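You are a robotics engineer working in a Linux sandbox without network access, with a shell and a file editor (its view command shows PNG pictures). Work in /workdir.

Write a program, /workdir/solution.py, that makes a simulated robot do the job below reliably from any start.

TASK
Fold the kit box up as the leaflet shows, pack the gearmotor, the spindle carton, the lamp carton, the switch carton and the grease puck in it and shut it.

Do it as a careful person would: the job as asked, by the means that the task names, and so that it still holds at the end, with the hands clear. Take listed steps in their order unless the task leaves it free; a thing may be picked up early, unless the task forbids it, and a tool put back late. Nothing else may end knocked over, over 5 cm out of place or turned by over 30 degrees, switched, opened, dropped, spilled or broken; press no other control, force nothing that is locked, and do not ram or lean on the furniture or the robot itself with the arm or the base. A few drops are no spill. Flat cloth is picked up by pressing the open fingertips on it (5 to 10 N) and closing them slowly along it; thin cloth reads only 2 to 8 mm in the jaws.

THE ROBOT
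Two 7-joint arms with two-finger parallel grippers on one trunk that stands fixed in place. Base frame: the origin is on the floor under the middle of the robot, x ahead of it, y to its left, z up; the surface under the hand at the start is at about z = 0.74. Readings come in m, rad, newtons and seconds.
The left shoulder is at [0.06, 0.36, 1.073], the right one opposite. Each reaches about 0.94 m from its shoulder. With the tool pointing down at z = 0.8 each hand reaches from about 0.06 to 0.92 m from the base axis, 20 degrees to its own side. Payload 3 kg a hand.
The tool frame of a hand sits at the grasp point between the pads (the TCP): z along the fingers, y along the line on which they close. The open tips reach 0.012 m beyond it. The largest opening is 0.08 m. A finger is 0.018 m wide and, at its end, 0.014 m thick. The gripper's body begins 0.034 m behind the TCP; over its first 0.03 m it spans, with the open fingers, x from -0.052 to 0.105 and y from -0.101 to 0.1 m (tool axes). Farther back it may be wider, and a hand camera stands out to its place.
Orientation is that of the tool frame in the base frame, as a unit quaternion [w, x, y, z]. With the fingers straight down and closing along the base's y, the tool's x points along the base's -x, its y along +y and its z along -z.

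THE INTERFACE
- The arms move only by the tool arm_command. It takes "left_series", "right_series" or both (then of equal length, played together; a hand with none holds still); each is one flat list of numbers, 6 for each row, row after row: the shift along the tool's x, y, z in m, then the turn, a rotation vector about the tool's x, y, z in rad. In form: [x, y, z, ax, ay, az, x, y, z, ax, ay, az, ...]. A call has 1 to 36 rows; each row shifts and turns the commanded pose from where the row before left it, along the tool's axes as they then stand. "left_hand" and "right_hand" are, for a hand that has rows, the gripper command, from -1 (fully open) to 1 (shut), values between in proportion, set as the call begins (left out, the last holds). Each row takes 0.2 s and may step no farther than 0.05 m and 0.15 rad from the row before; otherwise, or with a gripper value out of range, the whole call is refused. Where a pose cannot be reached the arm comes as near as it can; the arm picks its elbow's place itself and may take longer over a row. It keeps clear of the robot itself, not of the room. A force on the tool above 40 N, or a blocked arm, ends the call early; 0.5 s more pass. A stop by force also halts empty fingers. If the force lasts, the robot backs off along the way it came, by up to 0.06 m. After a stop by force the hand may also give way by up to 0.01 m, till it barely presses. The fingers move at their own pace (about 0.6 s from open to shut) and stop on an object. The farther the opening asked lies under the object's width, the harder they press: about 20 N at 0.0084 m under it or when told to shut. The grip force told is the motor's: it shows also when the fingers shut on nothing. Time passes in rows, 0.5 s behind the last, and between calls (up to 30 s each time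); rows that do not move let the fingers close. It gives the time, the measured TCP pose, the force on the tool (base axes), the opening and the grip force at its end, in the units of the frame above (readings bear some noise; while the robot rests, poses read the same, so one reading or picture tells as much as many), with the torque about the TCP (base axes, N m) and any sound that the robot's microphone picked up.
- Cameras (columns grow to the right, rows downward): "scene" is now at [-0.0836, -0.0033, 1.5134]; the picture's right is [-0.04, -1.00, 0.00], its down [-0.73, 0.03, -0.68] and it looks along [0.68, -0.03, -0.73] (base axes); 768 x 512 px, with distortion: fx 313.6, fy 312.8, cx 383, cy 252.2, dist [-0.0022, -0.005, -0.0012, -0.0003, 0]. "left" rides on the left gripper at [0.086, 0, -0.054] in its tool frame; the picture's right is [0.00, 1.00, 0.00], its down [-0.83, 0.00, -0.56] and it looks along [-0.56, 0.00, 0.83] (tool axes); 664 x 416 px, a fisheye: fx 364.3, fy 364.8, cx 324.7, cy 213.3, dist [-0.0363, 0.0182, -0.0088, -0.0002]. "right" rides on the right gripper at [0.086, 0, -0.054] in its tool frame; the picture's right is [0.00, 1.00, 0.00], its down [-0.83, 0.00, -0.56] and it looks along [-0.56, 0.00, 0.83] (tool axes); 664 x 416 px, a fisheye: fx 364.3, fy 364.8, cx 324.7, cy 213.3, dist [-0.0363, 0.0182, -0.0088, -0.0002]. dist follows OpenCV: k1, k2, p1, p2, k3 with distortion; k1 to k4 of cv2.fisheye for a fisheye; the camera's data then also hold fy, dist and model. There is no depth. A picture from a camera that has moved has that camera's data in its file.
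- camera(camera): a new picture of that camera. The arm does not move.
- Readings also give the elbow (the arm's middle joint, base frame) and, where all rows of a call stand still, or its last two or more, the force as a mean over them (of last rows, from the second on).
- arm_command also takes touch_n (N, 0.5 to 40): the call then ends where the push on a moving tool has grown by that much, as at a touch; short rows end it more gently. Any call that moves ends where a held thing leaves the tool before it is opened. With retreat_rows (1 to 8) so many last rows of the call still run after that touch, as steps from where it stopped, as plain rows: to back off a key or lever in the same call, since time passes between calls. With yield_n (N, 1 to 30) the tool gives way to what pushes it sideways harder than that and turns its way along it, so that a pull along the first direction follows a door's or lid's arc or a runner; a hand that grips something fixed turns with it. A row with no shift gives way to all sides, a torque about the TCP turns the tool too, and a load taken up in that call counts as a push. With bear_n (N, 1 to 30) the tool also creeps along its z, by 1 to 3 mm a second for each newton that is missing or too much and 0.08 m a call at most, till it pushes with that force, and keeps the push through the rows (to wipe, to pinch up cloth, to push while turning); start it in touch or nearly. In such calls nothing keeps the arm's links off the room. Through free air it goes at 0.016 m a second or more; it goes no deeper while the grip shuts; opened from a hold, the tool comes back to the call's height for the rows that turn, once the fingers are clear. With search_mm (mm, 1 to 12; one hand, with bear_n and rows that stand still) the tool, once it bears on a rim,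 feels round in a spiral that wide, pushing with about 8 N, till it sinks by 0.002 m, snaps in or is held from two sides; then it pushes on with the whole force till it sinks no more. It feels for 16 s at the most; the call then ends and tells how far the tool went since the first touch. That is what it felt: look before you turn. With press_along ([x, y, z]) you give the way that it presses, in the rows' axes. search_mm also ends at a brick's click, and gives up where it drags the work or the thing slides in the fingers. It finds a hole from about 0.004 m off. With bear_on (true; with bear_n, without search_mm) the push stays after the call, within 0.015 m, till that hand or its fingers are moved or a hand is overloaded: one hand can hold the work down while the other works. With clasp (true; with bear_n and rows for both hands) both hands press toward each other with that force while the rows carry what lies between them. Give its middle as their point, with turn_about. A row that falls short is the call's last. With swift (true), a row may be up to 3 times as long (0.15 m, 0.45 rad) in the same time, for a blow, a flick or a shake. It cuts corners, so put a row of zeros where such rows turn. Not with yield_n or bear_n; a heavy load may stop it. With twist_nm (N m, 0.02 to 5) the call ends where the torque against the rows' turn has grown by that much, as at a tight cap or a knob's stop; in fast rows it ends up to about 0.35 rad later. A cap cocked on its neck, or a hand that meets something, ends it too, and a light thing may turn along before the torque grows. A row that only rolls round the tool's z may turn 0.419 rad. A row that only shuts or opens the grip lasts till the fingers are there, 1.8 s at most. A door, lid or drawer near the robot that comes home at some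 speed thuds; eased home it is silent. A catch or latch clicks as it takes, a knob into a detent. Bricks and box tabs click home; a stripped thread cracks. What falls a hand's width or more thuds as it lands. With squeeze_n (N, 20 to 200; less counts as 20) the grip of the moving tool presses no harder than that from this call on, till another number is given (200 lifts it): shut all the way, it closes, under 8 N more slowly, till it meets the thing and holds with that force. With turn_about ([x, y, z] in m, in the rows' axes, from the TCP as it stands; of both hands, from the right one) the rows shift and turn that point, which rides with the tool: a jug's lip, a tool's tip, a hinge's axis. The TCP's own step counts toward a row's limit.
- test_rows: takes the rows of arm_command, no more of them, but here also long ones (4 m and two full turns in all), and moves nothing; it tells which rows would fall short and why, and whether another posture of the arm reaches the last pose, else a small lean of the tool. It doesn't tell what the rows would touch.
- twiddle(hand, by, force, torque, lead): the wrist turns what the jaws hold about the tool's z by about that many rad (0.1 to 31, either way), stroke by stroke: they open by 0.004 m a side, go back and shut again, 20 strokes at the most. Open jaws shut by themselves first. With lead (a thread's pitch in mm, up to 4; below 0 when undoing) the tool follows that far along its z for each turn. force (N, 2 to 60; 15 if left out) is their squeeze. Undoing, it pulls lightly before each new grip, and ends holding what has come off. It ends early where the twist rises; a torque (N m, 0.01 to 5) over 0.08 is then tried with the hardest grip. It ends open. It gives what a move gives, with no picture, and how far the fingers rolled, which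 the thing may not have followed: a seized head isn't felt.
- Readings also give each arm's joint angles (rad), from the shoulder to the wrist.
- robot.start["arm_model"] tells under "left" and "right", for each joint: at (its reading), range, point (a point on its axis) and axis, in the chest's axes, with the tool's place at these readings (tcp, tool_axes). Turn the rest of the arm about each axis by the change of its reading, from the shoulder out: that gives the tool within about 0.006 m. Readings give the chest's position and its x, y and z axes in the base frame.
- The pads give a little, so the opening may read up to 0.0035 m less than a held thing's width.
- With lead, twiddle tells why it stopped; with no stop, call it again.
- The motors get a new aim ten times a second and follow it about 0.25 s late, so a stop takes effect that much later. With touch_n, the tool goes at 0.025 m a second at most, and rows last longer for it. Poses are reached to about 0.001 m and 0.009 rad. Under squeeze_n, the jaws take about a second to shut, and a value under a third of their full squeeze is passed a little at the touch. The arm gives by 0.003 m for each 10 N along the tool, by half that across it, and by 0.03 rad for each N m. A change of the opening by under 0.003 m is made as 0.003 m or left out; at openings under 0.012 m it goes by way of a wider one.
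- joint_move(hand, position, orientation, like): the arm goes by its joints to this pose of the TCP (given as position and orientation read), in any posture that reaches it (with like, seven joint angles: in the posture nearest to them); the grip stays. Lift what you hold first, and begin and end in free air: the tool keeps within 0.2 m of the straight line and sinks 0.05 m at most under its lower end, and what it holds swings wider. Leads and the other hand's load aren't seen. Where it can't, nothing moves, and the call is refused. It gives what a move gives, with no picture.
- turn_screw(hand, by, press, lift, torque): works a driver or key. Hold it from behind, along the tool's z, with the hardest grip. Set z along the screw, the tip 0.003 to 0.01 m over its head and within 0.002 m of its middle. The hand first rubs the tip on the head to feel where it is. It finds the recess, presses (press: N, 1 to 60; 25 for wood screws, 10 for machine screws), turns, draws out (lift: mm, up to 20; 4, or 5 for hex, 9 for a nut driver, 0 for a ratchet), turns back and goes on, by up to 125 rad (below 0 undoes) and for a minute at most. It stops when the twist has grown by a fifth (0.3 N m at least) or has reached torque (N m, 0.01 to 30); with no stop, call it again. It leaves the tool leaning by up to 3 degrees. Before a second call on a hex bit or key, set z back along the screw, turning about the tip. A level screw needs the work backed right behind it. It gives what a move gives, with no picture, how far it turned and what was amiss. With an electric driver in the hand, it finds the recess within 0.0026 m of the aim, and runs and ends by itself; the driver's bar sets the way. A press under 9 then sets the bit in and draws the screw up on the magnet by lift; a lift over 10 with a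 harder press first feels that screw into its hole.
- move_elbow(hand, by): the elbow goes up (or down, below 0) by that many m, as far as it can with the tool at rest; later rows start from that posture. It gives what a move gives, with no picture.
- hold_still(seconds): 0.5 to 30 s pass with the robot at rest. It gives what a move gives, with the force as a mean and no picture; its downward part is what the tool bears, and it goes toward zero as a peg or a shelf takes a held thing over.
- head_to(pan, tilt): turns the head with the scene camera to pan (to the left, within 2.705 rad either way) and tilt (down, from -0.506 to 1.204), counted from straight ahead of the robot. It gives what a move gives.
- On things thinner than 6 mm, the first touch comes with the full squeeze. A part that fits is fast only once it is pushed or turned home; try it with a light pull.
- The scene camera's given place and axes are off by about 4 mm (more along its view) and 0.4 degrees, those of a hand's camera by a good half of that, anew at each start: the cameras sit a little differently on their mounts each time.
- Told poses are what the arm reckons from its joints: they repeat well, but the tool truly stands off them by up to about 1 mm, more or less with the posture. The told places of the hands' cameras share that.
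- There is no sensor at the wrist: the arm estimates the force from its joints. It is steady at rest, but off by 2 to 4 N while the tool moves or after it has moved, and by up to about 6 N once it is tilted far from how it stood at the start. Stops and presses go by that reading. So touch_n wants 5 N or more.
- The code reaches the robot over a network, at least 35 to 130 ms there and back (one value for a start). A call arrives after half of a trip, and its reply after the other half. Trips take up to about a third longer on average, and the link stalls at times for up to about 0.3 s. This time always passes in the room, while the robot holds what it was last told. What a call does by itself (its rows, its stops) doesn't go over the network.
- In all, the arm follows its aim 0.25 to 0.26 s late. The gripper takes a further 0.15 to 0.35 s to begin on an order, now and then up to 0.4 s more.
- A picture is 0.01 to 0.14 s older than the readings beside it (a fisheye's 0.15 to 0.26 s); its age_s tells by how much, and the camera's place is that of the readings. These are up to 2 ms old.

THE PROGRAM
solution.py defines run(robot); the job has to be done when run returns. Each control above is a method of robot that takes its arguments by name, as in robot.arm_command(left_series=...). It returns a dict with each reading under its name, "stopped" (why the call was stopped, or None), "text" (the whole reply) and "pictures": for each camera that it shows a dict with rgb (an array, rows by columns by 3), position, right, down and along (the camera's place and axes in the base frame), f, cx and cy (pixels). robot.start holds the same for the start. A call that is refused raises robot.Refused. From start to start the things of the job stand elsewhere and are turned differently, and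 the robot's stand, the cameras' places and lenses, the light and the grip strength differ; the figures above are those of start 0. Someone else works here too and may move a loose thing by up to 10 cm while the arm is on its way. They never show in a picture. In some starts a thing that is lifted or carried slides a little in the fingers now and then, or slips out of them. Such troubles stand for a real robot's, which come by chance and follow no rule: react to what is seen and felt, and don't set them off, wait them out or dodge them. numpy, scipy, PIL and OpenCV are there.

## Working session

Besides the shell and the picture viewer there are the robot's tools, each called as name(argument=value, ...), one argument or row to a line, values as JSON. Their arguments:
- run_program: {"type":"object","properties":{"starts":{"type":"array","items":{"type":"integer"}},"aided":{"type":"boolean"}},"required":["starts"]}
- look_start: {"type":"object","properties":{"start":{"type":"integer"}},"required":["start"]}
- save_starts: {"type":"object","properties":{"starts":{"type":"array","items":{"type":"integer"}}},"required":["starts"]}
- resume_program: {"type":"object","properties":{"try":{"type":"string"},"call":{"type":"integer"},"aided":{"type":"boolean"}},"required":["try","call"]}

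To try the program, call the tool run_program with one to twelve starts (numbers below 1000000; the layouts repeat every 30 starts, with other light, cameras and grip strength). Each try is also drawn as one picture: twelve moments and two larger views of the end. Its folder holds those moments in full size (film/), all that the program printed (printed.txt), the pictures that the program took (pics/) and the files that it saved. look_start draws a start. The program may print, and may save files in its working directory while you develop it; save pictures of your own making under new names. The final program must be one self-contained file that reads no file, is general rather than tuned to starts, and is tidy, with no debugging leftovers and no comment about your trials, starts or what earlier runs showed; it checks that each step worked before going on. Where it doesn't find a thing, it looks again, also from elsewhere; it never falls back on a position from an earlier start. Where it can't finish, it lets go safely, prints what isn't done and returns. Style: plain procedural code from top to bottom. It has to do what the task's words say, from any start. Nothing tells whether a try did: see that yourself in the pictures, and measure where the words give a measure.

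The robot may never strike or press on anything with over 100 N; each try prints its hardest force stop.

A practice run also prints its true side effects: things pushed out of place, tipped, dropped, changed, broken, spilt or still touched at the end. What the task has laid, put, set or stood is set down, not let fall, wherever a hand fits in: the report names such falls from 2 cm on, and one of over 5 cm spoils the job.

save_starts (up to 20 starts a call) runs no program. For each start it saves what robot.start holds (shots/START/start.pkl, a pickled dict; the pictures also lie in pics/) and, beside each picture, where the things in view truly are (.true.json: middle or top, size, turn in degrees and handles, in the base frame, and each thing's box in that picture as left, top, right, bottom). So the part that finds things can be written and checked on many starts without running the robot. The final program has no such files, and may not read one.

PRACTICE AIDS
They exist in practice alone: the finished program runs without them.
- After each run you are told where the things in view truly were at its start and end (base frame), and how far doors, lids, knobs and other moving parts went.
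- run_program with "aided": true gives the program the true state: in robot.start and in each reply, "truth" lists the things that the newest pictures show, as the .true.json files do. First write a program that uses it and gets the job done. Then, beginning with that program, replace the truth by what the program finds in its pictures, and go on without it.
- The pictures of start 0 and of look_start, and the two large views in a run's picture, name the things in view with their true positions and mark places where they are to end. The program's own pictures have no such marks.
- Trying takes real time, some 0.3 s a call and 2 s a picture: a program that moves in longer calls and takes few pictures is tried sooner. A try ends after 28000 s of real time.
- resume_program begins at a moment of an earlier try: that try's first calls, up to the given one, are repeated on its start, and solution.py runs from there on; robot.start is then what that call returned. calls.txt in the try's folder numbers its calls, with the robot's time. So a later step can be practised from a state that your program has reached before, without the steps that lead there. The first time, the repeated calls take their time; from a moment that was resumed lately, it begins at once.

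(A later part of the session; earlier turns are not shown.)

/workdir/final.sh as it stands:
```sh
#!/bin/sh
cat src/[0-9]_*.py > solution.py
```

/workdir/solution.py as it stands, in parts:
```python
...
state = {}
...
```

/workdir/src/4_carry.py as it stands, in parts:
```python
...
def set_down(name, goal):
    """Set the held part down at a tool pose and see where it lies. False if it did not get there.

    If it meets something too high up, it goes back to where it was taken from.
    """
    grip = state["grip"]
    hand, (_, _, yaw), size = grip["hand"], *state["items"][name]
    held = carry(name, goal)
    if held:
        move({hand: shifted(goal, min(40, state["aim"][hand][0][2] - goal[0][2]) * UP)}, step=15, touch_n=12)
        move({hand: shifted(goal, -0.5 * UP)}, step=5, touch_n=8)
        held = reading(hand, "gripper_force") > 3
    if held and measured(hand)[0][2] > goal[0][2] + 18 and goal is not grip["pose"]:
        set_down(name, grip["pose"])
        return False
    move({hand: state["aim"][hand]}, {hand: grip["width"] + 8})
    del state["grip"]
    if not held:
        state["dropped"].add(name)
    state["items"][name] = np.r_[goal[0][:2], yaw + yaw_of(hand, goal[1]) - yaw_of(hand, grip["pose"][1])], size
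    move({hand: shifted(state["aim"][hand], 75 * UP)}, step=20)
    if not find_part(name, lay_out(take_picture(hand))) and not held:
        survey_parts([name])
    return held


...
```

run_program(
  starts=[2001,2008,2015,2022,2029,2036,2043,2050,2057,2064],
)

```text
start 2001: the program ran to its end; ended at 811 s after 388 calls; force stops 2, the hardest at 43 N; side effects: none; picture: runs/078_start2001/film.png
truly, at the start (base frame, m): kit box middle [0.58, 0.054, 0.741], turned -22.0 degrees; gearmotor middle [0.463, 0.318, 0.756], turned -94.0 degrees; kit box inside top [0.58, 0.055, 0.743], turned -22.0 degrees; spindle carton middle [0.493, -0.187, 0.757], turned -93.0 degrees; lamp carton middle [0.517, -0.283, 0.756], turned -141.0 degrees; switch carton middle [0.611, -0.326, 0.751], turned 143.0 degrees; grease puck middle [0.531, 0.453, 0.755], turned -6.0 degrees; kit box inner wall middle [0.512, -0.113, 0.741], turned to 0.0 degrees (shut 90.0, open 0.0); kit box wall top middle [0.522, -0.088, 0.741], turned to 0.0 degrees (shut 90.0, open 0.0); kit box left back ear middle [0.515, 0.215, 0.741], turned to 0.0 degrees (shut 90.0, open 0.0); kit box right front ear middle [0.643, -0.11, 0.741], turned to -0.0 degrees (shut 90.0, open 0.0); kit box front wall middle [0.532, -0.063, 0.741], turned to -0.0 degrees (shut 90.0, open 0.0); kit box left lid wing middle [0.571, 0.327, 0.741], turned to 0.0 degrees (shut 90.0, open 0.0); kit box back wall middle [0.627, 0.17, 0.741], turned to -0.0 degrees (shut 90.0, open 0.0); kit box left side middle [0.468, 0.099, 0.741], turned to 0.0 degrees (shut 90.0, open 0.0); kit box lid middle [0.672, 0.282, 0.741], turned to 0.0 degrees (shut 90.0, open 0.0)
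truly, at the end (base frame, m): kit box wall top middle [0.591, -0.208, 0.79], turned to 89.0 degrees (shut 90.0, open 0.0); kit box front wall middle [0.591, -0.211, 0.766], turned to 89.4 degrees (shut 90.0, open 0.0); kit box inner wall middle [0.591, -0.204, 0.766], turned to 90.1 degrees (shut 90.0, open 0.0); kit box lid flap middle [0.591, -0.2, 0.768], turned to 86.5 degrees (shut 90.0, open 0.0)
truly, parts that move: kit box inner wall turns from 90 (shut) to 0 (open) degrees: 0 at the start, 0 to 108.9 on the way, 90.1 at the end; kit box wall top turns from 90 (shut) to 0 (open) degrees: 0 at the start, -0.1 to 98.3 on the way, 89 at the end; kit box left back ear turns from 90 (shut) to 0 (open) degrees: 0 at the start, -22.9 to 172 on the way, 89.4 at the end; kit box right front ear turns from 90 (shut) to 0 (open) degrees: -0 at the start, -29.2 to 162.7 on the way, 89.6 at the end; kit box front wall turns from 90 (shut) to 0 (open) degrees: -0 at the start, -0 to 90.7 on the way, 89.4 at the end; kit box left lid wing turns from 90 (shut) to 0 (open) degrees: 0 at the start, 0 to 169.5 on the way, 94.9 at the end; kit box back wall turns from 90 (shut) to 0 (open) degrees: -0 at the start, -0.1 to 90.6 on the way, 87.4 at the end; kit box left side turns from 90 (shut) to 0 (open) degrees: 0 at the start, 0 to 144.5 on the way, 89.4 at the end
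The box is folded, packed and shut.

start 2008: the program ran to its end; ended at 807 s after 418 calls; force stops 5, the hardest at 40 N; side effects: none; picture: runs/078_start2008/film.png
truly, at the start (base frame, m): kit box middle [0.58, 0.03, 0.741], turned 24.0 degrees; gearmotor middle [0.631, 0.572, 0.756], turned 158.0 degrees; kit box inside top [0.579, 0.032, 0.743], turned 24.0 degrees; spindle carton middle [0.601, -0.291, 0.757], turned -104.0 degrees; lamp carton middle [0.734, -0.274, 0.756], turned 124.0 degrees; switch carton middle [0.497, -0.436, 0.751], turned -33.0 degrees; grease puck middle [0.824, 0.378, 0.755], turned 159.0 degrees; kit box left front ear middle [0.522, -0.135, 0.741], turned to -0.0 degrees (shut 90.0, open 0.0); kit box inner wall middle [0.653, -0.134, 0.741], turned to 0.0 degrees (shut 90.0, open 0.0); kit box wall top middle [0.642, -0.11, 0.741], turned to -0.0 degrees (shut 90.0, open 0.0); kit box front wall middle [0.631, -0.085, 0.741], turned to -0.0 degrees (shut 90.0, open 0.0); kit box back wall middle [0.529, 0.145, 0.741], turned to -0.0 degrees (shut 90.0, open 0.0); kit box left side middle [0.47, -0.019, 0.741], turned to 0.0 degrees (shut 90.0, open 0.0); kit box left back ear middle [0.419, 0.096, 0.741], turned to 0.0 degrees (shut 90.0, open 0.0); kit box lid middle [0.48, 0.255, 0.741], turned to 0.0 degrees (shut 90.0, open 0.0); kit box left lid wing middle [0.377, 0.213, 0.741], turned to 0.0 degrees (shut 90.0, open 0.0)
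truly, at the end (base frame, m): kit box middle [0.55, -0.111, 0.741], turned 0.0 degrees; kit box wall top middle [0.551, -0.21, 0.79], turned to 90.0 degrees (shut 90.0, open 0.0); kit box front wall middle [0.551, -0.213, 0.766], turned to 89.4 degrees (shut 90.0, open 0.0); kit box inner wall middle [0.551, -0.206, 0.766], turned to 89.1 degrees (shut 90.0, open 0.0); kit box left side middle [0.454, -0.111, 0.766], turned to 89.6 degrees (shut 90.0, open 0.0); kit box left lid wing middle [0.46, -0.107, 0.769], turned to 95.1 degrees (shut 90.0, open 0.0); kit box lid middle [0.55, -0.104, 0.788], turned to 93.3 degrees (shut 90.0, open 0.0)
truly, parts that move: kit box left front ear turns from 90 (shut) to 0 (open) degrees: -0 at the start, -27.9 to 172 on the way, 89.6 at the end; kit box inner wall turns from 90 (shut) to 0 (open) degrees: 0 at the start, 0 to 108.8 on the way, 89.1 at the end; kit box wall top turns from 90 (shut) to 0 (open) degrees: -0 at the start, -0.1 to 97.1 on the way, 90 at the end; kit box front wall turns from 90 (shut) to 0 (open) degrees: -0 at the start, -0 to 90.5 on the way, 89.4 at the end; kit box back wall turns from 90 (shut) to 0 (open) degrees: -0 at the start, -0.2 to 90.5 on the way, 87.5 at the end; kit box left side turns from 90 (shut) to 0 (open) degrees: 0 at the start, 0 to 146.8 on the way, 89.6 at the end; kit box left back ear turns from 90 (shut) to 0 (open) degrees: 0 at the start, -27.9 to 172 on the way, 89.4 at the end; kit box lid turns from 90 (shut) to 0 (open) degrees: 0 at the start, 0 to 93.3 on the way, 93.3 at the end
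The box is folded, packed and shut.

start 2015: the program ran to its end; ended at 740 s after 361 calls; force stops 1, the hardest at 44 N; side effects: none; picture: runs/078_start2015/film.png
truly, at the start (base frame, m): kit box middle [0.682, -0.032, 0.741], turned 16.0 degrees; gearmotor middle [0.684, 0.517, 0.756], turned -162.0 degrees; kit box inside top [0.682, -0.03, 0.743], turned 16.0 degrees; spindle carton middle [0.632, -0.418, 0.757], turned 41.0 degrees; lamp carton middle [0.892, -0.377, 0.756], turned 3.0 degrees; switch carton middle [0.881, -0.208, 0.751], turned 156.0 degrees; grease puck middle [0.808, 0.323, 0.755], turned -97.0 degrees; kit box left lid wing middle [0.508, 0.179, 0.741], turned to 0.0 degrees (shut 90.0, open 0.0); kit box left back ear middle [0.532, 0.057, 0.741], turned to 0.0 degrees (shut 90.0, open 0.0); kit box left front ear middle [0.6, -0.187, 0.741], turned to -0.0 degrees (shut 90.0, open 0.0); kit box lid middle [0.616, 0.205, 0.741], turned to 0.0 degrees (shut 90.0, open 0.0); kit box back wall middle [0.648, 0.089, 0.741], turned to -0.0 degrees (shut 90.0, open 0.0); kit box left side middle [0.566, -0.064, 0.741], turned to 0.0 degrees (shut 90.0, open 0.0); kit box lid flap middle [0.585, 0.317, 0.741], turned to 0.0 degrees (shut 90.0, open 0.0); kit box wall top middle [0.723, -0.18, 0.741], turned to 0.0 degrees (shut 90.0, open 0.0); kit box front wall middle [0.716, -0.153, 0.741], turned to -0.0 degrees (shut 90.0, open 0.0)
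truly, at the end (base frame, m): kit box wall top middle [0.592, -0.209, 0.79], turned to 90.2 degrees (shut 90.0, open 0.0); kit box front wall middle [0.592, -0.212, 0.766], turned to 89.4 degrees (shut 90.0, open 0.0); kit box inner wall middle [0.592, -0.205, 0.766], turned to 88.9 degrees (shut 90.0, open 0.0); kit box lid flap middle [0.592, -0.201, 0.767], turned to 86.2 degrees (shut 90.0, open 0.0); kit box left side middle [0.495, -0.111, 0.766], turned to 89.6 degrees (shut 90.0, open 0.0)
truly, parts that move: kit box left lid wing turns from 90 (shut) to 0 (open) degrees: 0 at the start, -0.2 to 170.8 on the way, 95.8 at the end; kit box left back ear turns from 90 (shut) to 0 (open) degrees: 0 at the start, -26.6 to 172 on the way, 89.4 at the end; kit box left front ear turns from 90 (shut) to 0 (open) degrees: -0 at the start, -26.6 to 171.5 on the way, 89.6 at the end; kit box lid turns from 90 (shut) to 0 (open) degrees: 0 at the start, -1.1 to 93.5 on the way, 93.5 at the end; kit box back wall turns from 90 (shut) to 0 (open) degrees: -0 at the start, -0.2 to 90.5 on the way, 87.5 at the end; kit box left side turns from 90 (shut) to 0 (open) degrees: 0 at the start, -0.5 to 145.8 on the way, 89.6 at the end; kit box lid flap turns from 90 (shut) to 0 (open) degrees: 0 at the start, 0 to 125 on the way, 86.2 at the end; kit box wall top turns from 90 (shut) to 0 (open) degrees: 0 at the start, -0.1 to 97.9 on the way, 90.2 at the end
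The box is folded, packed and shut.

start 2022: the program ran to its end; ended at 754 s after 371 calls; force stops 3, the hardest at 44 N; side effects: none; picture: runs/078_start2022/film.png
truly, at the start (base frame, m): kit box middle [0.676, 0.009, 0.741], turned -1.0 degrees; gearmotor middle [0.598, 0.456, 0.756], turned -113.0 degrees; kit box inside top [0.676, 0.011, 0.743], turned -1.0 degrees; spindle carton middle [0.894, -0.302, 0.757], turned -16.0 degrees; lamp carton middle [0.626, -0.419, 0.756], turned -158.0 degrees; switch carton middle [0.529, -0.249, 0.751], turned 161.0 degrees; grease puck middle [0.724, 0.458, 0.755], turned -149.0 degrees; kit box left lid wing middle [0.57, 0.26, 0.741], turned to 0.0 degrees (shut 90.0, open 0.0); kit box lid middle [0.68, 0.255, 0.741], turned to 0.0 degrees (shut 90.0, open 0.0); kit box left back ear middle [0.558, 0.136, 0.741], turned to 0.0 degrees (shut 90.0, open 0.0); kit box back wall middle [0.678, 0.135, 0.741], turned to -0.0 degrees (shut 90.0, open 0.0); kit box lid flap middle [0.683, 0.371, 0.741], turned to 0.0 degrees (shut 90.0, open 0.0); kit box right lid wing middle [0.791, 0.257, 0.741], turned to 0.0 degrees (shut 90.0, open 0.0); kit box inner wall middle [0.673, -0.171, 0.741], turned to 0.0 degrees (shut 90.0, open 0.0); kit box right back ear middle [0.799, 0.132, 0.741], turned to 0.0 degrees (shut 90.0, open 0.0); kit box wall top middle [0.673, -0.144, 0.741], turned to -0.0 degrees (shut 90.0, open 0.0)
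truly, at the end (base frame, m): kit box wall top middle [0.597, -0.21, 0.79], turned to 89.2 degrees (shut 90.0, open 0.0); kit box front wall middle [0.597, -0.213, 0.766], turned to 89.4 degrees (shut 90.0, open 0.0); kit box inner wall middle [0.597, -0.206, 0.766], turned to 89.9 degrees (shut 90.0, open 0.0); kit box lid flap middle [0.597, -0.202, 0.766], turned to 86.2 degrees (shut 90.0, open 0.0); kit box left side middle [0.499, -0.112, 0.766], turned to 89.7 degrees (shut 90.0, open 0.0)
truly, parts that move: kit box left lid wing turns from 90 (shut) to 0 (open) degrees: 0 at the start, 0 to 169.2 on the way, 95 at the end; kit box lid turns from 90 (shut) to 0 (open) degrees: 0 at the start, -1.2 to 93.5 on the way, 93.5 at the end; kit box left back ear turns from 90 (shut) to 0 (open) degrees: 0 at the start, -27.9 to 171.9 on the way, 89.4 at the end; kit box back wall turns from 90 (shut) to 0 (open) degrees: -0 at the start, -0.1 to 90.5 on the way, 87.5 at the end; kit box lid flap turns from 90 (shut) to 0 (open) degrees: 0 at the start, 0 to 122.7 on the way, 86.2 at the end; kit box right lid wing turns from 90 (shut) to 0 (open) degrees: 0 at the start, 0 to 172 on the way, 96.9 at the end; kit box inner wall turns from 90 (shut) to 0 (open) degrees: 0 at the start, 0 to 111.2 on the way, 89.9 at the end; kit box right back ear turns from 90 (shut) to 0 (open) degrees: 0 at the start, -32 to 168 on the way, 89.5 at the end
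The box is folded, packed and shut.

start 2029: the program ran to its end; ended at 826 s after 418 calls; force stops 2, the hardest at 42 N; side effects: none; picture: runs/078_start2029/film.png
truly, at the start (base frame, m): kit box middle [0.557, -0.003, 0.741], turned -24.0 degrees; gearmotor middle [0.457, 0.377, 0.756], turned -105.0 degrees; kit box inside top [0.558, -0.001, 0.743], turned -24.0 degrees; spindle carton middle [0.45, -0.373, 0.757], turned -55.0 degrees; lamp carton middle [0.627, -0.324, 0.756], turned 37.0 degrees; switch carton middle [0.453, -0.256, 0.751], turned -155.0 degrees; grease puck middle [0.739, 0.405, 0.755], turned 137.0 degrees; kit box right front ear middle [0.617, -0.168, 0.741], turned to -0.0 degrees (shut 90.0, open 0.0); kit box lid middle [0.656, 0.223, 0.741], turned to 0.0 degrees (shut 90.0, open 0.0); kit box inner wall middle [0.485, -0.168, 0.741], turned to 0.0 degrees (shut 90.0, open 0.0); kit box right lid wing middle [0.759, 0.182, 0.741], turned to 0.0 degrees (shut 90.0, open 0.0); kit box back wall middle [0.608, 0.112, 0.741], turned to -0.0 degrees (shut 90.0, open 0.0); kit box wall top middle [0.496, -0.143, 0.741], turned to 0.0 degrees (shut 90.0, open 0.0); kit box left lid wing middle [0.556, 0.27, 0.741], turned to 0.0 degrees (shut 90.0, open 0.0); kit box lid flap middle [0.702, 0.329, 0.741], turned to 0.0 degrees (shut 90.0, open 0.0); kit box front wall middle [0.507, -0.118, 0.741], turned to -0.0 degrees (shut 90.0, open 0.0)
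truly, at the end (base frame, m): kit box middle [0.566, -0.112, 0.741], turned 1.0 degrees; kit box wall top middle [0.567, -0.211, 0.79], turned to 90.2 degrees (shut 90.0, open 0.0); kit box front wall middle [0.567, -0.214, 0.766], turned to 89.4 degrees (shut 90.0, open 0.0); kit box inner wall middle [0.567, -0.207, 0.766], turned to 89.0 degrees (shut 90.0, open 0.0); kit box lid flap middle [0.567, -0.203, 0.767], turned to 86.3 degrees (shut 90.0, open 0.0); kit box left side middle [0.469, -0.114, 0.766], turned to 89.8 degrees (shut 90.0, open 0.0); kit box left lid wing middle [0.475, -0.11, 0.769], turned to 95.6 degrees (shut 90.0, open 0.0)
truly, parts that move: kit box right front ear turns from 90 (shut) to 0 (open) degrees: -0 at the start, -38.6 to 168.3 on the way, 89.6 at the end; kit box lid turns from 90 (shut) to 0 (open) degrees: 0 at the start, -1.2 to 93.4 on the way, 93.4 at the end; kit box inner wall turns from 90 (shut) to 0 (open) degrees: 0 at the start, 0 to 109.9 on the way, 89 at the end; kit box right lid wing turns from 90 (shut) to 0 (open) degrees: 0 at the start, 0 to 172 on the way, 97.2 at the end; kit box back wall turns from 90 (shut) to 0 (open) degrees: -0 at the start, -0.2 to 90.6 on the way, 87.5 at the end; kit box wall top turns from 90 (shut) to 0 (open) degrees: 0 at the start, -0.1 to 96.1 on the way, 90.2 at the end; kit box left lid wing turns from 90 (shut) to 0 (open) degrees: 0 at the start, 0 to 170.6 on the way, 95.6 at the end; kit box lid flap turns from 90 (shut) to 0 (open) degrees: 0 at the start, 0 to 122.6 on the way, 86.3 at the end
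The box is folded, packed and shut.

start 2036: the program ran to its end; ended at 842 s after 422 calls; force stops 2, the hardest at 42 N; side effects: none; picture: runs/078_start2036/film.png
truly, at the start (base frame, m): kit box middle [0.505, -0.073, 0.741], turned 11.0 degrees; gearmotor middle [0.406, 0.353, 0.756], turned -148.0 degrees; kit box inside top [0.505, -0.071, 0.743], turned 11.0 degrees; spindle carton middle [0.352, -0.31, 0.757], turned -11.0 degrees; lamp carton middle [0.45, -0.342, 0.756], turned -112.0 degrees; switch carton middle [0.392, -0.444, 0.751], turned -110.0 degrees; grease puck middle [0.32, 0.389, 0.755], turned -149.0 degrees; kit box right lid wing middle [0.566, 0.193, 0.741], turned to 0.0 degrees (shut 90.0, open 0.0); kit box right back ear middle [0.599, 0.073, 0.741], turned to 0.0 degrees (shut 90.0, open 0.0); kit box inner wall middle [0.54, -0.249, 0.741], turned to 0.0 degrees (shut 90.0, open 0.0); kit box wall top middle [0.534, -0.223, 0.741], turned to 0.0 degrees (shut 90.0, open 0.0); leaflet middle [0.823, -0.037, 0.873], turned -96.0 degrees; kit box front wall middle [0.529, -0.196, 0.741], turned to -0.0 degrees (shut 90.0, open 0.0); kit box left front ear middle [0.411, -0.221, 0.741], turned to -0.0 degrees (shut 90.0, open 0.0); kit box lid middle [0.458, 0.169, 0.741], turned to 0.0 degrees (shut 90.0, open 0.0); kit box back wall middle [0.481, 0.051, 0.741], turned to -0.0 degrees (shut 90.0, open 0.0)
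truly, at the end (base frame, m): kit box wall top middle [0.497, -0.209, 0.79], turned to 90.4 degrees (shut 90.0, open 0.0); kit box front wall middle [0.497, -0.212, 0.766], turned to 89.4 degrees (shut 90.0, open 0.0); kit box inner wall middle [0.497, -0.205, 0.766], turned to 88.8 degrees (shut 90.0, open 0.0); kit box lid flap middle [0.497, -0.201, 0.767], turned to 86.4 degrees (shut 90.0, open 0.0); kit box lid middle [0.497, -0.103, 0.788], turned to 93.3 degrees (shut 90.0, open 0.0)
truly, parts that move: kit box right lid wing turns from 90 (shut) to 0 (open) degrees: 0 at the start, 0 to 172 on the way, 96.5 at the end; kit box right back ear turns from 90 (shut) to 0 (open) degrees: 0 at the start, -38.2 to 167.6 on the way, 89.4 at the end; kit box inner wall turns from 90 (shut) to 0 (open) degrees: 0 at the start, 0 to 109.1 on the way, 88.8 at the end; kit box wall top turns from 90 (shut) to 0 (open) degrees: 0 at the start, 0 to 97.4 on the way, 90.4 at the end; kit box front wall turns from 90 (shut) to 0 (open) degrees: -0 at the start, -0 to 90.5 on the way, 89.4 at the end; kit box left front ear turns from 90 (shut) to 0 (open) degrees: -0 at the start, -26.3 to 172 on the way, 89.6 at the end; kit box lid turns from 90 (shut) to 0 (open) degrees: 0 at the start, -0.1 to 93.3 on the way, 93.3 at the end; kit box back wall turns from 90 (shut) to 0 (open) degrees: -0 at the start, -0.3 to 90.5 on the way, 87.5 at the end
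The box is folded, packed and shut.

start 2043: the program ran to its end; ended at 810 s after 413 calls; force stops 3, the hardest at 43 N; side effects: none; picture: runs/078_start2043/film.png
truly, at the start (base frame, m): kit box middle [0.565, -0.038, 0.741], turned -26.0 degrees; gearmotor middle [0.663, 0.382, 0.756], turned 64.0 degrees; kit box inside top [0.565, -0.037, 0.743], turned -26.0 degrees; spindle carton middle [0.631, -0.359, 0.757], turned -130.0 degrees; lamp carton middle [0.622, -0.486, 0.756], turned -170.0 degrees; switch carton middle [0.49, -0.403, 0.751], turned -97.0 degrees; grease puck middle [0.545, 0.388, 0.755], turned -75.0 degrees; kit box left back ear middle [0.511, 0.127, 0.741], turned to 0.0 degrees (shut 90.0, open 0.0); kit box left lid wing middle [0.574, 0.235, 0.741], turned to 0.0 degrees (shut 90.0, open 0.0); kit box inner wall middle [0.486, -0.2, 0.741], turned to 0.0 degrees (shut 90.0, open 0.0); kit box right front ear middle [0.618, -0.205, 0.741], turned to -0.0 degrees (shut 90.0, open 0.0); kit box back wall middle [0.62, 0.075, 0.741], turned to -0.0 degrees (shut 90.0, open 0.0); kit box wall top middle [0.498, -0.176, 0.741], turned to 0.0 degrees (shut 90.0, open 0.0); kit box left side middle [0.456, 0.014, 0.741], turned to 0.0 degrees (shut 90.0, open 0.0); kit box lid middle [0.672, 0.184, 0.741], turned to 0.0 degrees (shut 90.0, open 0.0); kit box front wall middle [0.51, -0.151, 0.741], turned to -0.0 degrees (shut 90.0, open 0.0)
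truly, at the end (base frame, m): kit box middle [0.569, -0.112, 0.741], turned 0.0 degrees; kit box wall top middle [0.569, -0.21, 0.79], turned to 89.7 degrees (shut 90.0, open 0.0); kit box front wall middle [0.569, -0.214, 0.766], turned to 89.4 degrees (shut 90.0, open 0.0); kit box inner wall middle [0.569, -0.206, 0.766], turned to 89.4 degrees (shut 90.0, open 0.0); kit box lid flap middle [0.569, -0.202, 0.766], turned to 86.2 degrees (shut 90.0, open 0.0); kit box left side middle [0.472, -0.112, 0.766], turned to 89.7 degrees (shut 90.0, open 0.0); kit box left lid wing middle [0.478, -0.108, 0.769], turned to 94.8 degrees (shut 90.0, open 0.0)
truly, parts that move: kit box left back ear turns from 90 (shut) to 0 (open) degrees: 0 at the start, -26.9 to 172 on the way, 89.4 at the end; kit box left lid wing turns from 90 (shut) to 0 (open) degrees: 0 at the start, 0 to 169 on the way, 94.8 at the end; kit box inner wall turns from 90 (shut) to 0 (open) degrees: 0 at the start, 0 to 109.8 on the way, 89.4 at the end; kit box right front ear turns from 90 (shut) to 0 (open) degrees: -0 at the start, -35.1 to 163.3 on the way, 89.6 at the end; kit box back wall turns from 90 (shut) to 0 (open) degrees: -0 at the start, -0.1 to 90.5 on the way, 87.5 at the end; kit box wall top turns from 90 (shut) to 0 (open) degrees: 0 at the start, -0.1 to 97.4 on the way, 89.7 at the end; kit box left side turns from 90 (shut) to 0 (open) degrees: 0 at the start, 0 to 145.9 on the way, 89.7 at the end; kit box lid turns from 90 (shut) to 0 (open) degrees: 0 at the start, 0 to 93.5 on the way, 93.5 at the end
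The box is folded, packed and shut.

start 2050: the program ran to its end; ended at 828 s after 420 calls; force stops 9, the hardest at 44 N; side effects: none; picture: runs/078_start2050/film.png
truly, at the start (base frame, m): kit box middle [0.565, -0.005, 0.741], turned 42.0 degrees; gearmotor middle [0.667, 0.473, 0.756], turned 174.0 degrees; kit box inside top [0.564, -0.004, 0.743], turned 42.0 degrees; spindle carton middle [0.484, -0.301, 0.757], turned -146.0 degrees; lamp carton middle [0.561, -0.418, 0.756], turned -168.0 degrees; switch carton middle [0.733, -0.444, 0.751], turned 91.0 degrees; grease puck middle [0.685, 0.284, 0.755], turned -35.0 degrees; kit box left front ear middle [0.561, -0.18, 0.741], turned to 0.0 degrees (shut 90.0, open 0.0); kit box left side middle [0.476, -0.086, 0.741], turned to 0.0 degrees (shut 90.0, open 0.0); kit box back wall middle [0.481, 0.088, 0.741], turned to -0.0 degrees (shut 90.0, open 0.0); kit box wall top middle [0.668, -0.118, 0.741], turned to -0.0 degrees (shut 90.0, open 0.0); kit box right back ear middle [0.571, 0.169, 0.741], turned to 0.0 degrees (shut 90.0, open 0.0); kit box inner wall middle [0.686, -0.138, 0.741], turned to 0.0 degrees (shut 90.0, open 0.0); kit box front wall middle [0.65, -0.098, 0.741], turned to -0.0 degrees (shut 90.0, open 0.0); kit box lid middle [0.4, 0.178, 0.741], turned to -0.0 degrees (shut 90.0, open 0.0); kit box right lid wing middle [0.48, 0.254, 0.741], turned to 0.0 degrees (shut 90.0, open 0.0)
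truly, at the end (base frame, m): kit box middle [0.562, -0.108, 0.741], turned 0.0 degrees; kit box wall top middle [0.562, -0.207, 0.79], turned to 90.3 degrees (shut 90.0, open 0.0); kit box front wall middle [0.562, -0.21, 0.766], turned to 89.4 degrees (shut 90.0, open 0.0); kit box inner wall middle [0.562, -0.203, 0.766], turned to 88.9 degrees (shut 90.0, open 0.0); kit box lid flap middle [0.562, -0.198, 0.767], turned to 86.3 degrees (shut 90.0, open 0.0)
truly, parts that move: kit box left front ear turns from 90 (shut) to 0 (open) degrees: 0 at the start, -27.9 to 172 on the way, 89.6 at the end; kit box left side turns from 90 (shut) to 0 (open) degrees: 0 at the start, 0 to 146.6 on the way, 89.8 at the end; kit box back wall turns from 90 (shut) to 0 (open) degrees: -0 at the start, -0.2 to 90.5 on the way, 87.5 at the end; kit box wall top turns from 90 (shut) to 0 (open) degrees: -0 at the start, -0.1 to 97.4 on the way, 90.3 at the end; kit box right back ear turns from 90 (shut) to 0 (open) degrees: 0 at the start, -34.4 to 167.7 on the way, 89.4 at the end; kit box inner wall turns from 90 (shut) to 0 (open) degrees: 0 at the start, 0 to 109 on the way, 88.9 at the end; kit box front wall turns from 90 (shut) to 0 (open) degrees: -0 at the start, -0 to 90.2 on the way, 89.4 at the end; kit box lid turns from 90 (shut) to 0 (open) degrees: -0 at the start, -1.3 to 93.4 on the way, 93.4 at the end
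The box is folded, packed and shut.

start 2057: the program ran to its end; ended at 818 s after 386 calls; force stops 3, the hardest at 43 N; side effects: none; picture: runs/078_start2057/film.png
truly, at the start (base frame, m): kit box middle [0.735, -0.054, 0.741], turned 2.0 degrees; gearmotor middle [0.568, 0.33, 0.756], turned 177.0 degrees; kit box inside top [0.735, -0.052, 0.743], turned 2.0 degrees; spindle carton middle [0.547, -0.19, 0.757], turned -165.0 degrees; lamp carton middle [0.637, -0.341, 0.756], turned 68.0 degrees; switch carton middle [0.789, -0.361, 0.751], turned 143.0 degrees; grease puck middle [0.537, 0.155, 0.755], turned -150.0 degrees; kit box left lid wing middle [0.614, 0.191, 0.741], turned to 0.0 degrees (shut 90.0, open 0.0); kit box left back ear middle [0.61, 0.066, 0.741], turned to 0.0 degrees (shut 90.0, open 0.0); kit box left front ear middle [0.62, -0.186, 0.741], turned to -0.0 degrees (shut 90.0, open 0.0); kit box lid middle [0.725, 0.192, 0.741], turned to 0.0 degrees (shut 90.0, open 0.0); kit box back wall middle [0.73, 0.072, 0.741], turned to -0.0 degrees (shut 90.0, open 0.0); kit box lid flap middle [0.721, 0.308, 0.741], turned to 0.0 degrees (shut 90.0, open 0.0); kit box left side middle [0.615, -0.059, 0.741], turned to 0.0 degrees (shut 90.0, open 0.0); kit box inner wall middle [0.742, -0.234, 0.741], turned to 0.0 degrees (shut 90.0, open 0.0); kit box wall top middle [0.741, -0.207, 0.741], turned to -0.0 degrees (shut 90.0, open 0.0)
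truly, at the end (base frame, m): kit box middle [0.584, -0.108, 0.741], turned 0.0 degrees; kit box wall top middle [0.584, -0.207, 0.79], turned to 90.4 degrees (shut 90.0, open 0.0); kit box front wall middle [0.584, -0.21, 0.766], turned to 89.4 degrees (shut 90.0, open 0.0); kit box inner wall middle [0.584, -0.203, 0.766], turned to 88.8 degrees (shut 90.0, open 0.0)
truly, parts that move: kit box left lid wing turns from 90 (shut) to 0 (open) degrees: 0 at the start, -0.7 to 172 on the way, 96.7 at the end; kit box left back ear turns from 90 (shut) to 0 (open) degrees: 0 at the start, -27.9 to 172 on the way, 89.4 at the end; kit box left front ear turns from 90 (shut) to 0 (open) degrees: -0 at the start, -27.9 to 171.8 on the way, 89.6 at the end; kit box lid turns from 90 (shut) to 0 (open) degrees: 0 at the start, -1.2 to 93.9 on the way, 93.9 at the end; kit box back wall turns from 90 (shut) to 0 (open) degrees: -0 at the start, -0.3 to 90.5 on the way, 87.5 at the end; kit box lid flap turns from 90 (shut) to 0 (open) degrees: 0 at the start, 0 to 122.9 on the way, 85.9 at the end; kit box left side turns from 90 (shut) to 0 (open) degrees: 0 at the start, -2 to 146.4 on the way, 89.6 at the end; kit box inner wall turns from 90 (shut) to 0 (open) degrees: 0 at the start, 0 to 108.8 on the way, 88.8 at the end
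The box is folded, packed and shut.

start 2064: the program ran to its end; ended at 773 s after 380 calls; force stops 2, the hardest at 45 N; side effects: none; picture: runs/078_start2064/film.png
truly, at the start (base frame, m): kit box middle [0.528, -0.038, 0.741], turned 15.0 degrees; gearmotor middle [0.399, 0.391, 0.756], turned -67.0 degrees; kit box inside top [0.528, -0.036, 0.743], turned 15.0 degrees; spindle carton middle [0.581, -0.391, 0.757], turned 77.0 degrees; lamp carton middle [0.425, -0.29, 0.756], turned 136.0 degrees; switch carton middle [0.446, -0.423, 0.751], turned 41.0 degrees; grease puck middle [0.696, 0.256, 0.755], turned -133.0 degrees; kit box right back ear middle [0.612, 0.114, 0.741], turned to 0.0 degrees (shut 90.0, open 0.0); kit box right lid wing middle [0.571, 0.232, 0.741], turned to 0.0 degrees (shut 90.0, open 0.0); kit box left front ear middle [0.444, -0.192, 0.741], turned to -0.0 degrees (shut 90.0, open 0.0); kit box inner wall middle [0.574, -0.212, 0.741], turned to 0.0 degrees (shut 90.0, open 0.0); kit box right side middle [0.645, -0.007, 0.741], turned to 0.0 degrees (shut 90.0, open 0.0); kit box back wall middle [0.496, 0.084, 0.741], turned to -0.0 degrees (shut 90.0, open 0.0); kit box wall top middle [0.567, -0.186, 0.741], turned to 0.0 degrees (shut 90.0, open 0.0); kit box lid middle [0.465, 0.2, 0.741], turned to 0.0 degrees (shut 90.0, open 0.0); kit box front wall middle [0.56, -0.159, 0.741], turned to -0.0 degrees (shut 90.0, open 0.0)
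truly, at the end (base frame, m): kit box middle [0.567, -0.111, 0.741], turned 0.0 degrees; kit box wall top middle [0.567, -0.209, 0.79], turned to 89.9 degrees (shut 90.0, open 0.0); kit box front wall middle [0.567, -0.213, 0.766], turned to 89.4 degrees (shut 90.0, open 0.0); kit box inner wall middle [0.567, -0.206, 0.766], turned to 89.2 degrees (shut 90.0, open 0.0); kit box left side middle [0.47, -0.111, 0.766], turned to 89.5 degrees (shut 90.0, open 0.0); kit box left lid wing middle [0.477, -0.107, 0.769], turned to 95.6 degrees (shut 90.0, open 0.0)
truly, parts that move: kit box right back ear turns from 90 (shut) to 0 (open) degrees: 0 at the start, -29.6 to 167.9 on the way, 89.5 at the end; kit box right lid wing turns from 90 (shut) to 0 (open) degrees: 0 at the start, 0 to 172 on the way, 97 at the end; kit box left front ear turns from 90 (shut) to 0 (open) degrees: -0 at the start, -24.8 to 163.6 on the way, 89.6 at the end; kit box inner wall turns from 90 (shut) to 0 (open) degrees: 0 at the start, 0 to 109.3 on the way, 89.2 at the end; kit box right side turns from 90 (shut) to 0 (open) degrees: 0 at the start, 0 to 147.3 on the way, 89.4 at the end; kit box back wall turns from 90 (shut) to 0 (open) degrees: -0 at the start, -0.1 to 90.5 on the way, 87.5 at the end; kit box wall top turns from 90 (shut) to 0 (open) degrees: 0 at the start, -0.1 to 97.4 on the way, 89.9 at the end; kit box lid turns from 90 (shut) to 0 (open) degrees: 0 at the start, 0 to 93.6 on the way, 93.6 at the end
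The box is folded, packed and shut.
```

```bash
cd /workdir; ls runs/078_start2001 runs/078_start2001/pics | tail -14; head -c 1500 runs/078_start2001/calls.txt; echo; tail -12 runs/078_start2001/calls.txt | cut -c1-200
```

```text
400_left.json
400_left.png
405_scene.json
405_scene.png
406_left.json
406_left.png
407_right.json
407_right.png
425_scene.json
425_scene.png
426_left.json
426_left.png
427_right.json
427_right.png
1 1.2 s head_to
2 5.0 s arm_command
3 5.8 s arm_command
4 7.1 s joint_move
5 8.3 s joint_move
6 8.4 s camera
7 9.6 s camera
8 9.7 s camera
9 10.1 s camera
10 15.2 s arm_command
11 15.3 s camera
12 16.3 s arm_command
13 18.7 s arm_command
14 18.8 s camera
15 20.8 s arm_command
16 22.2 s arm_command
17 23.0 s arm_command
18 24.8 s arm_command
19 26.3 s arm_command
20 27.8 s arm_command
21 27.9 s camera
22 32.0 s arm_command
23 36.5 s arm_command
24 36.6 s camera
25 37.5 s arm_command
26 39.9 s arm_command
27 40.0 s camera
28 41.7 s arm_command
29 44.2 s arm_command
30 45.1 s arm_command
31 46.5 s arm_command
32 48.0 s arm_command
33 49.4 s arm_command
34 49.5 s camera
35 53.3 s arm_command
36 53.4 s camera
37 54.3 s arm_command
38 56.8 s arm_command
39 56.9 s camera
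40 58.1 s arm_command
41 62.0 s arm_command
42 62.9 s arm_command
43 65.1 s arm_command
44 66.1 s arm_command
45 67.5 s arm_command
46 67.6 s camera
47 72.0 s arm_command
48 76.3 s arm_command
49 76.4 s camera
50 80.5 s arm_command
51 80.6 s camera
52 87.4 s arm_command
53 87.5 s camera
54 88.5 s arm_command
55 90.9 s arm_command
56 91.0 s camera
57 92.8 s arm_command
58 96.3 s arm_command
59 97.1 s arm_command
60 98.9 s arm_command
61 99.9 s arm_command
62 101.3 s arm_command
63 101.4 s camera
64 107.8 s arm_command
65 113.0 s arm_command
66 113.1 s camera
67 114.0 s arm_command
68 116.5 s arm_command
69 116.6 s camera
70 117.8 s arm_command
71 121.3 s arm_command
72 122.2 s arm_command
73 123.8 s arm_command
74 12
377 794.4 s arm_command
378 796.6 s arm_command
379 798.5 s arm_command
380 802.5 s arm_command
381 803.3 s arm_command
382 803.4 s camera
383 803.6 s camera
384 803.7 s camera
385 806.1 s arm_command
386 809.0 s arm_command
387 809.8 s arm_command
388 811.1 s joint_move
```

```bash
cd /workdir && cat > ends.py <<'EOF'
"""packed box before shutting + end view, per run: ends.py RUNPREFIX"""
import sys,glob,json,numpy as np,cv2
from PIL import Image
tiles=[]
for r in sorted(glob.glob(f'runs/{sys.argv[1]}_*')):
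    S=sorted(glob.glob(r+'/pics/*_scene.png'),key=lambda f:int(f.split('/')[-1].split('_')[0]))
    a=np.array(Image.open(S[-2]).convert('RGB'))[170:310,280:500]; a=cv2.resize(a,None,fx=1.6,fy=1.6,interpolation=cv2.INTER_CUBIC)
    b=np.array(Image.open(S[-1]).convert('RGB'))[130:330,110:660]; b=cv2.resize(b,(int(b.shape[1]*a.shape[0]/b.shape[0]),a.shape[0]),interpolation=cv2.INTER_CUBIC)
    t=np.ascontiguousarray(np.hstack([a,b])); cv2.putText(t,r.split('start')[-1],(4,16),0,0.55,(255,0,0),2); tiles.append(t)
if len(tiles)%2: tiles.append(0*tiles[0])
Image.fromarray(np.vstack([np.hstack(tiles[i:i+2]) for i in range(0,len(tiles),2)])).save('v/a.png')
EOF
python3 ends.py 078; grep -c '' runs/078_*/printed.txt; grep -h -v -E '^[0-9]+ [0-9.]+ s (arm_command|camera|joint_move|hold_still|head_to)$' runs/078_*/calls.txt | cut -c1-150 | head
```

```text
runs/078_start2001/printed.txt:1
runs/078_start2008/printed.txt:1
runs/078_start2015/printed.txt:1
runs/078_start2022/printed.txt:1
runs/078_start2029/printed.txt:1
runs/078_start2036/printed.txt:1
runs/078_start2043/printed.txt:1
runs/078_start2050/printed.txt:1
runs/078_start2057/printed.txt:1
runs/078_start2064/printed.txt:1
```

View /workdir/v/a.png

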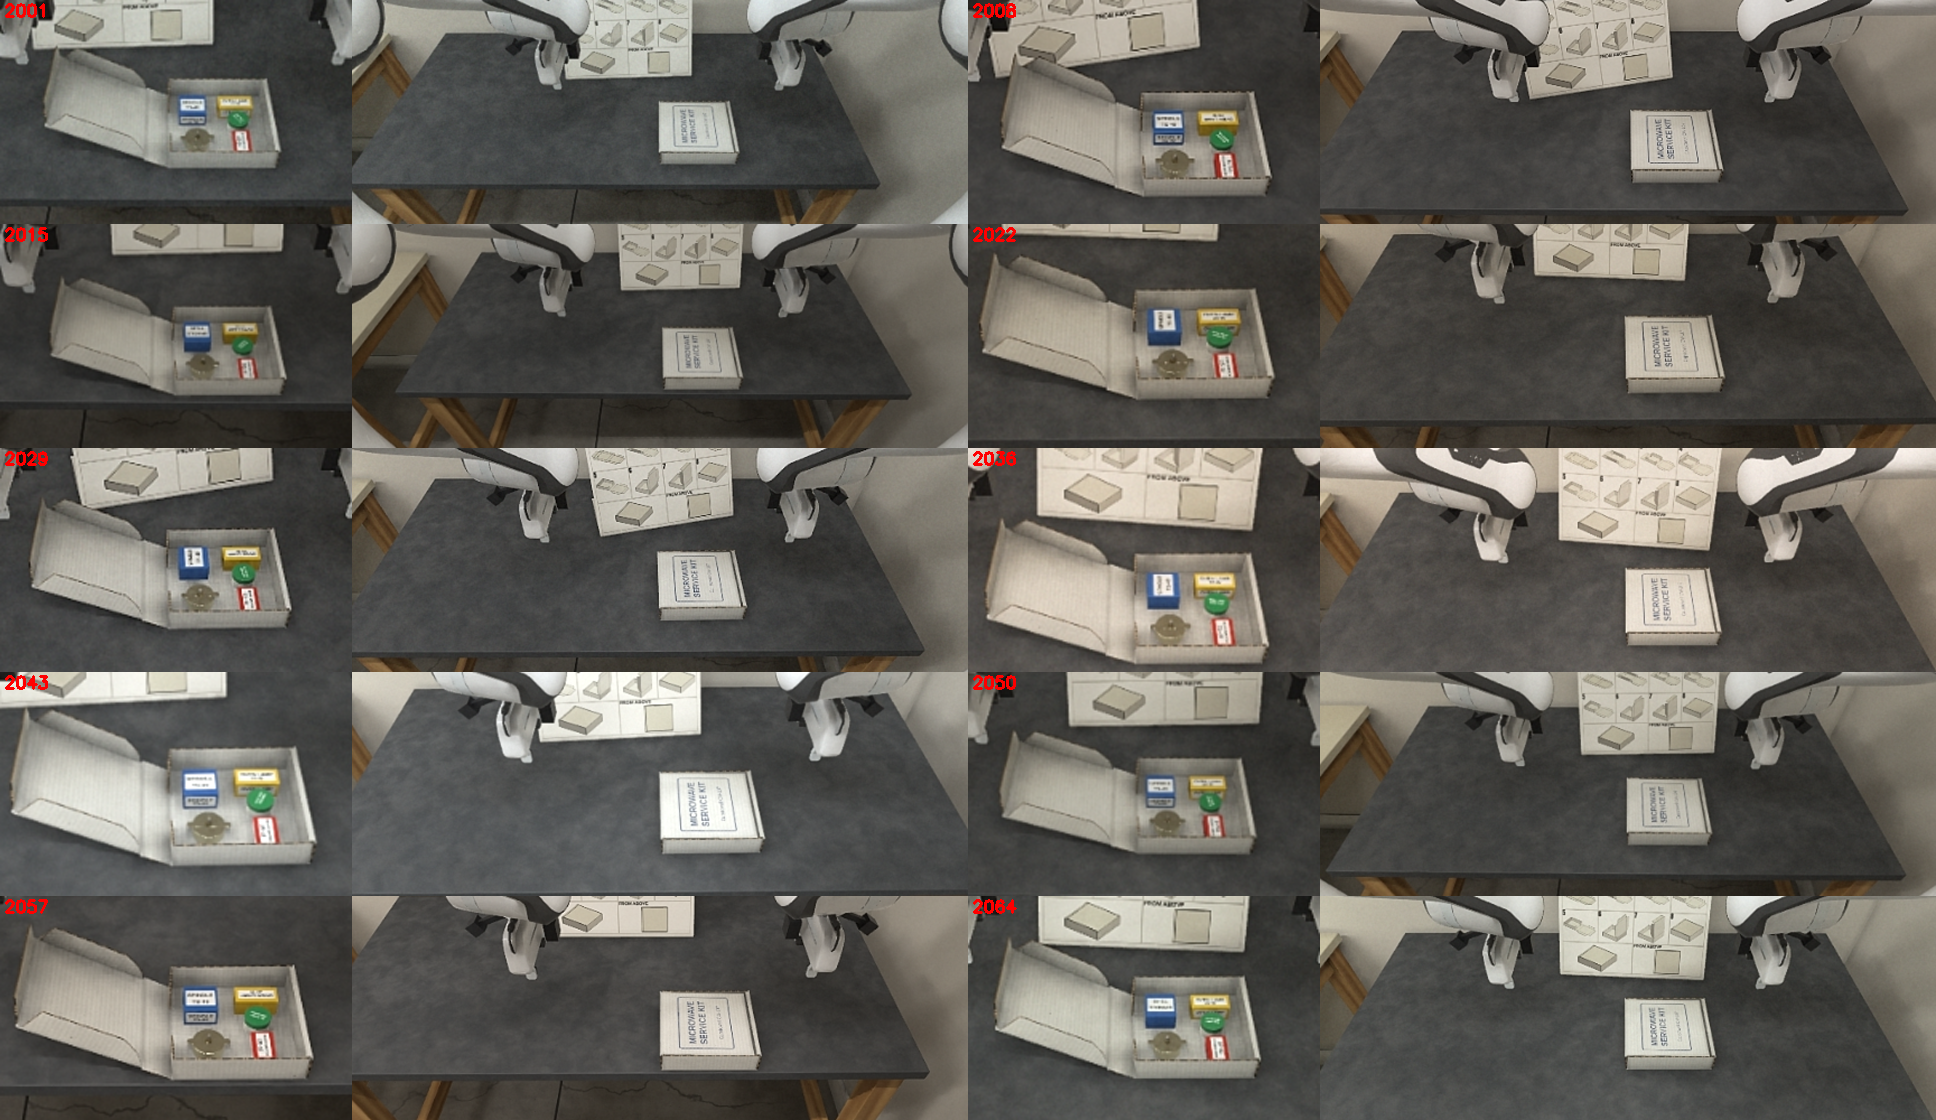

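```bash
cd /workdir && python3 - <<'EOF'
def sub(f,a,b):
    f='src/'+f; s=open(f).read(); assert s.count(a)==1,(f,a,s.count(a)); open(f,'w').write(s.replace(a,b))
sub('4_carry.py','''    if not held:
        state["dropped"].add(name)
''','''    if not held:
        print(f"The {name} slipped out of the fingers.")
        state["dropped"].add(name)
''')
EOF
./final.sh; md5sum solution.py; python3 -c "import ast;ast.parse(open('solution.py').read())"; rm -rf src_bak12; cp -r src src_bak12
```

```text
0d678351f1296c326a6f04d55b744a52  solution.py
```

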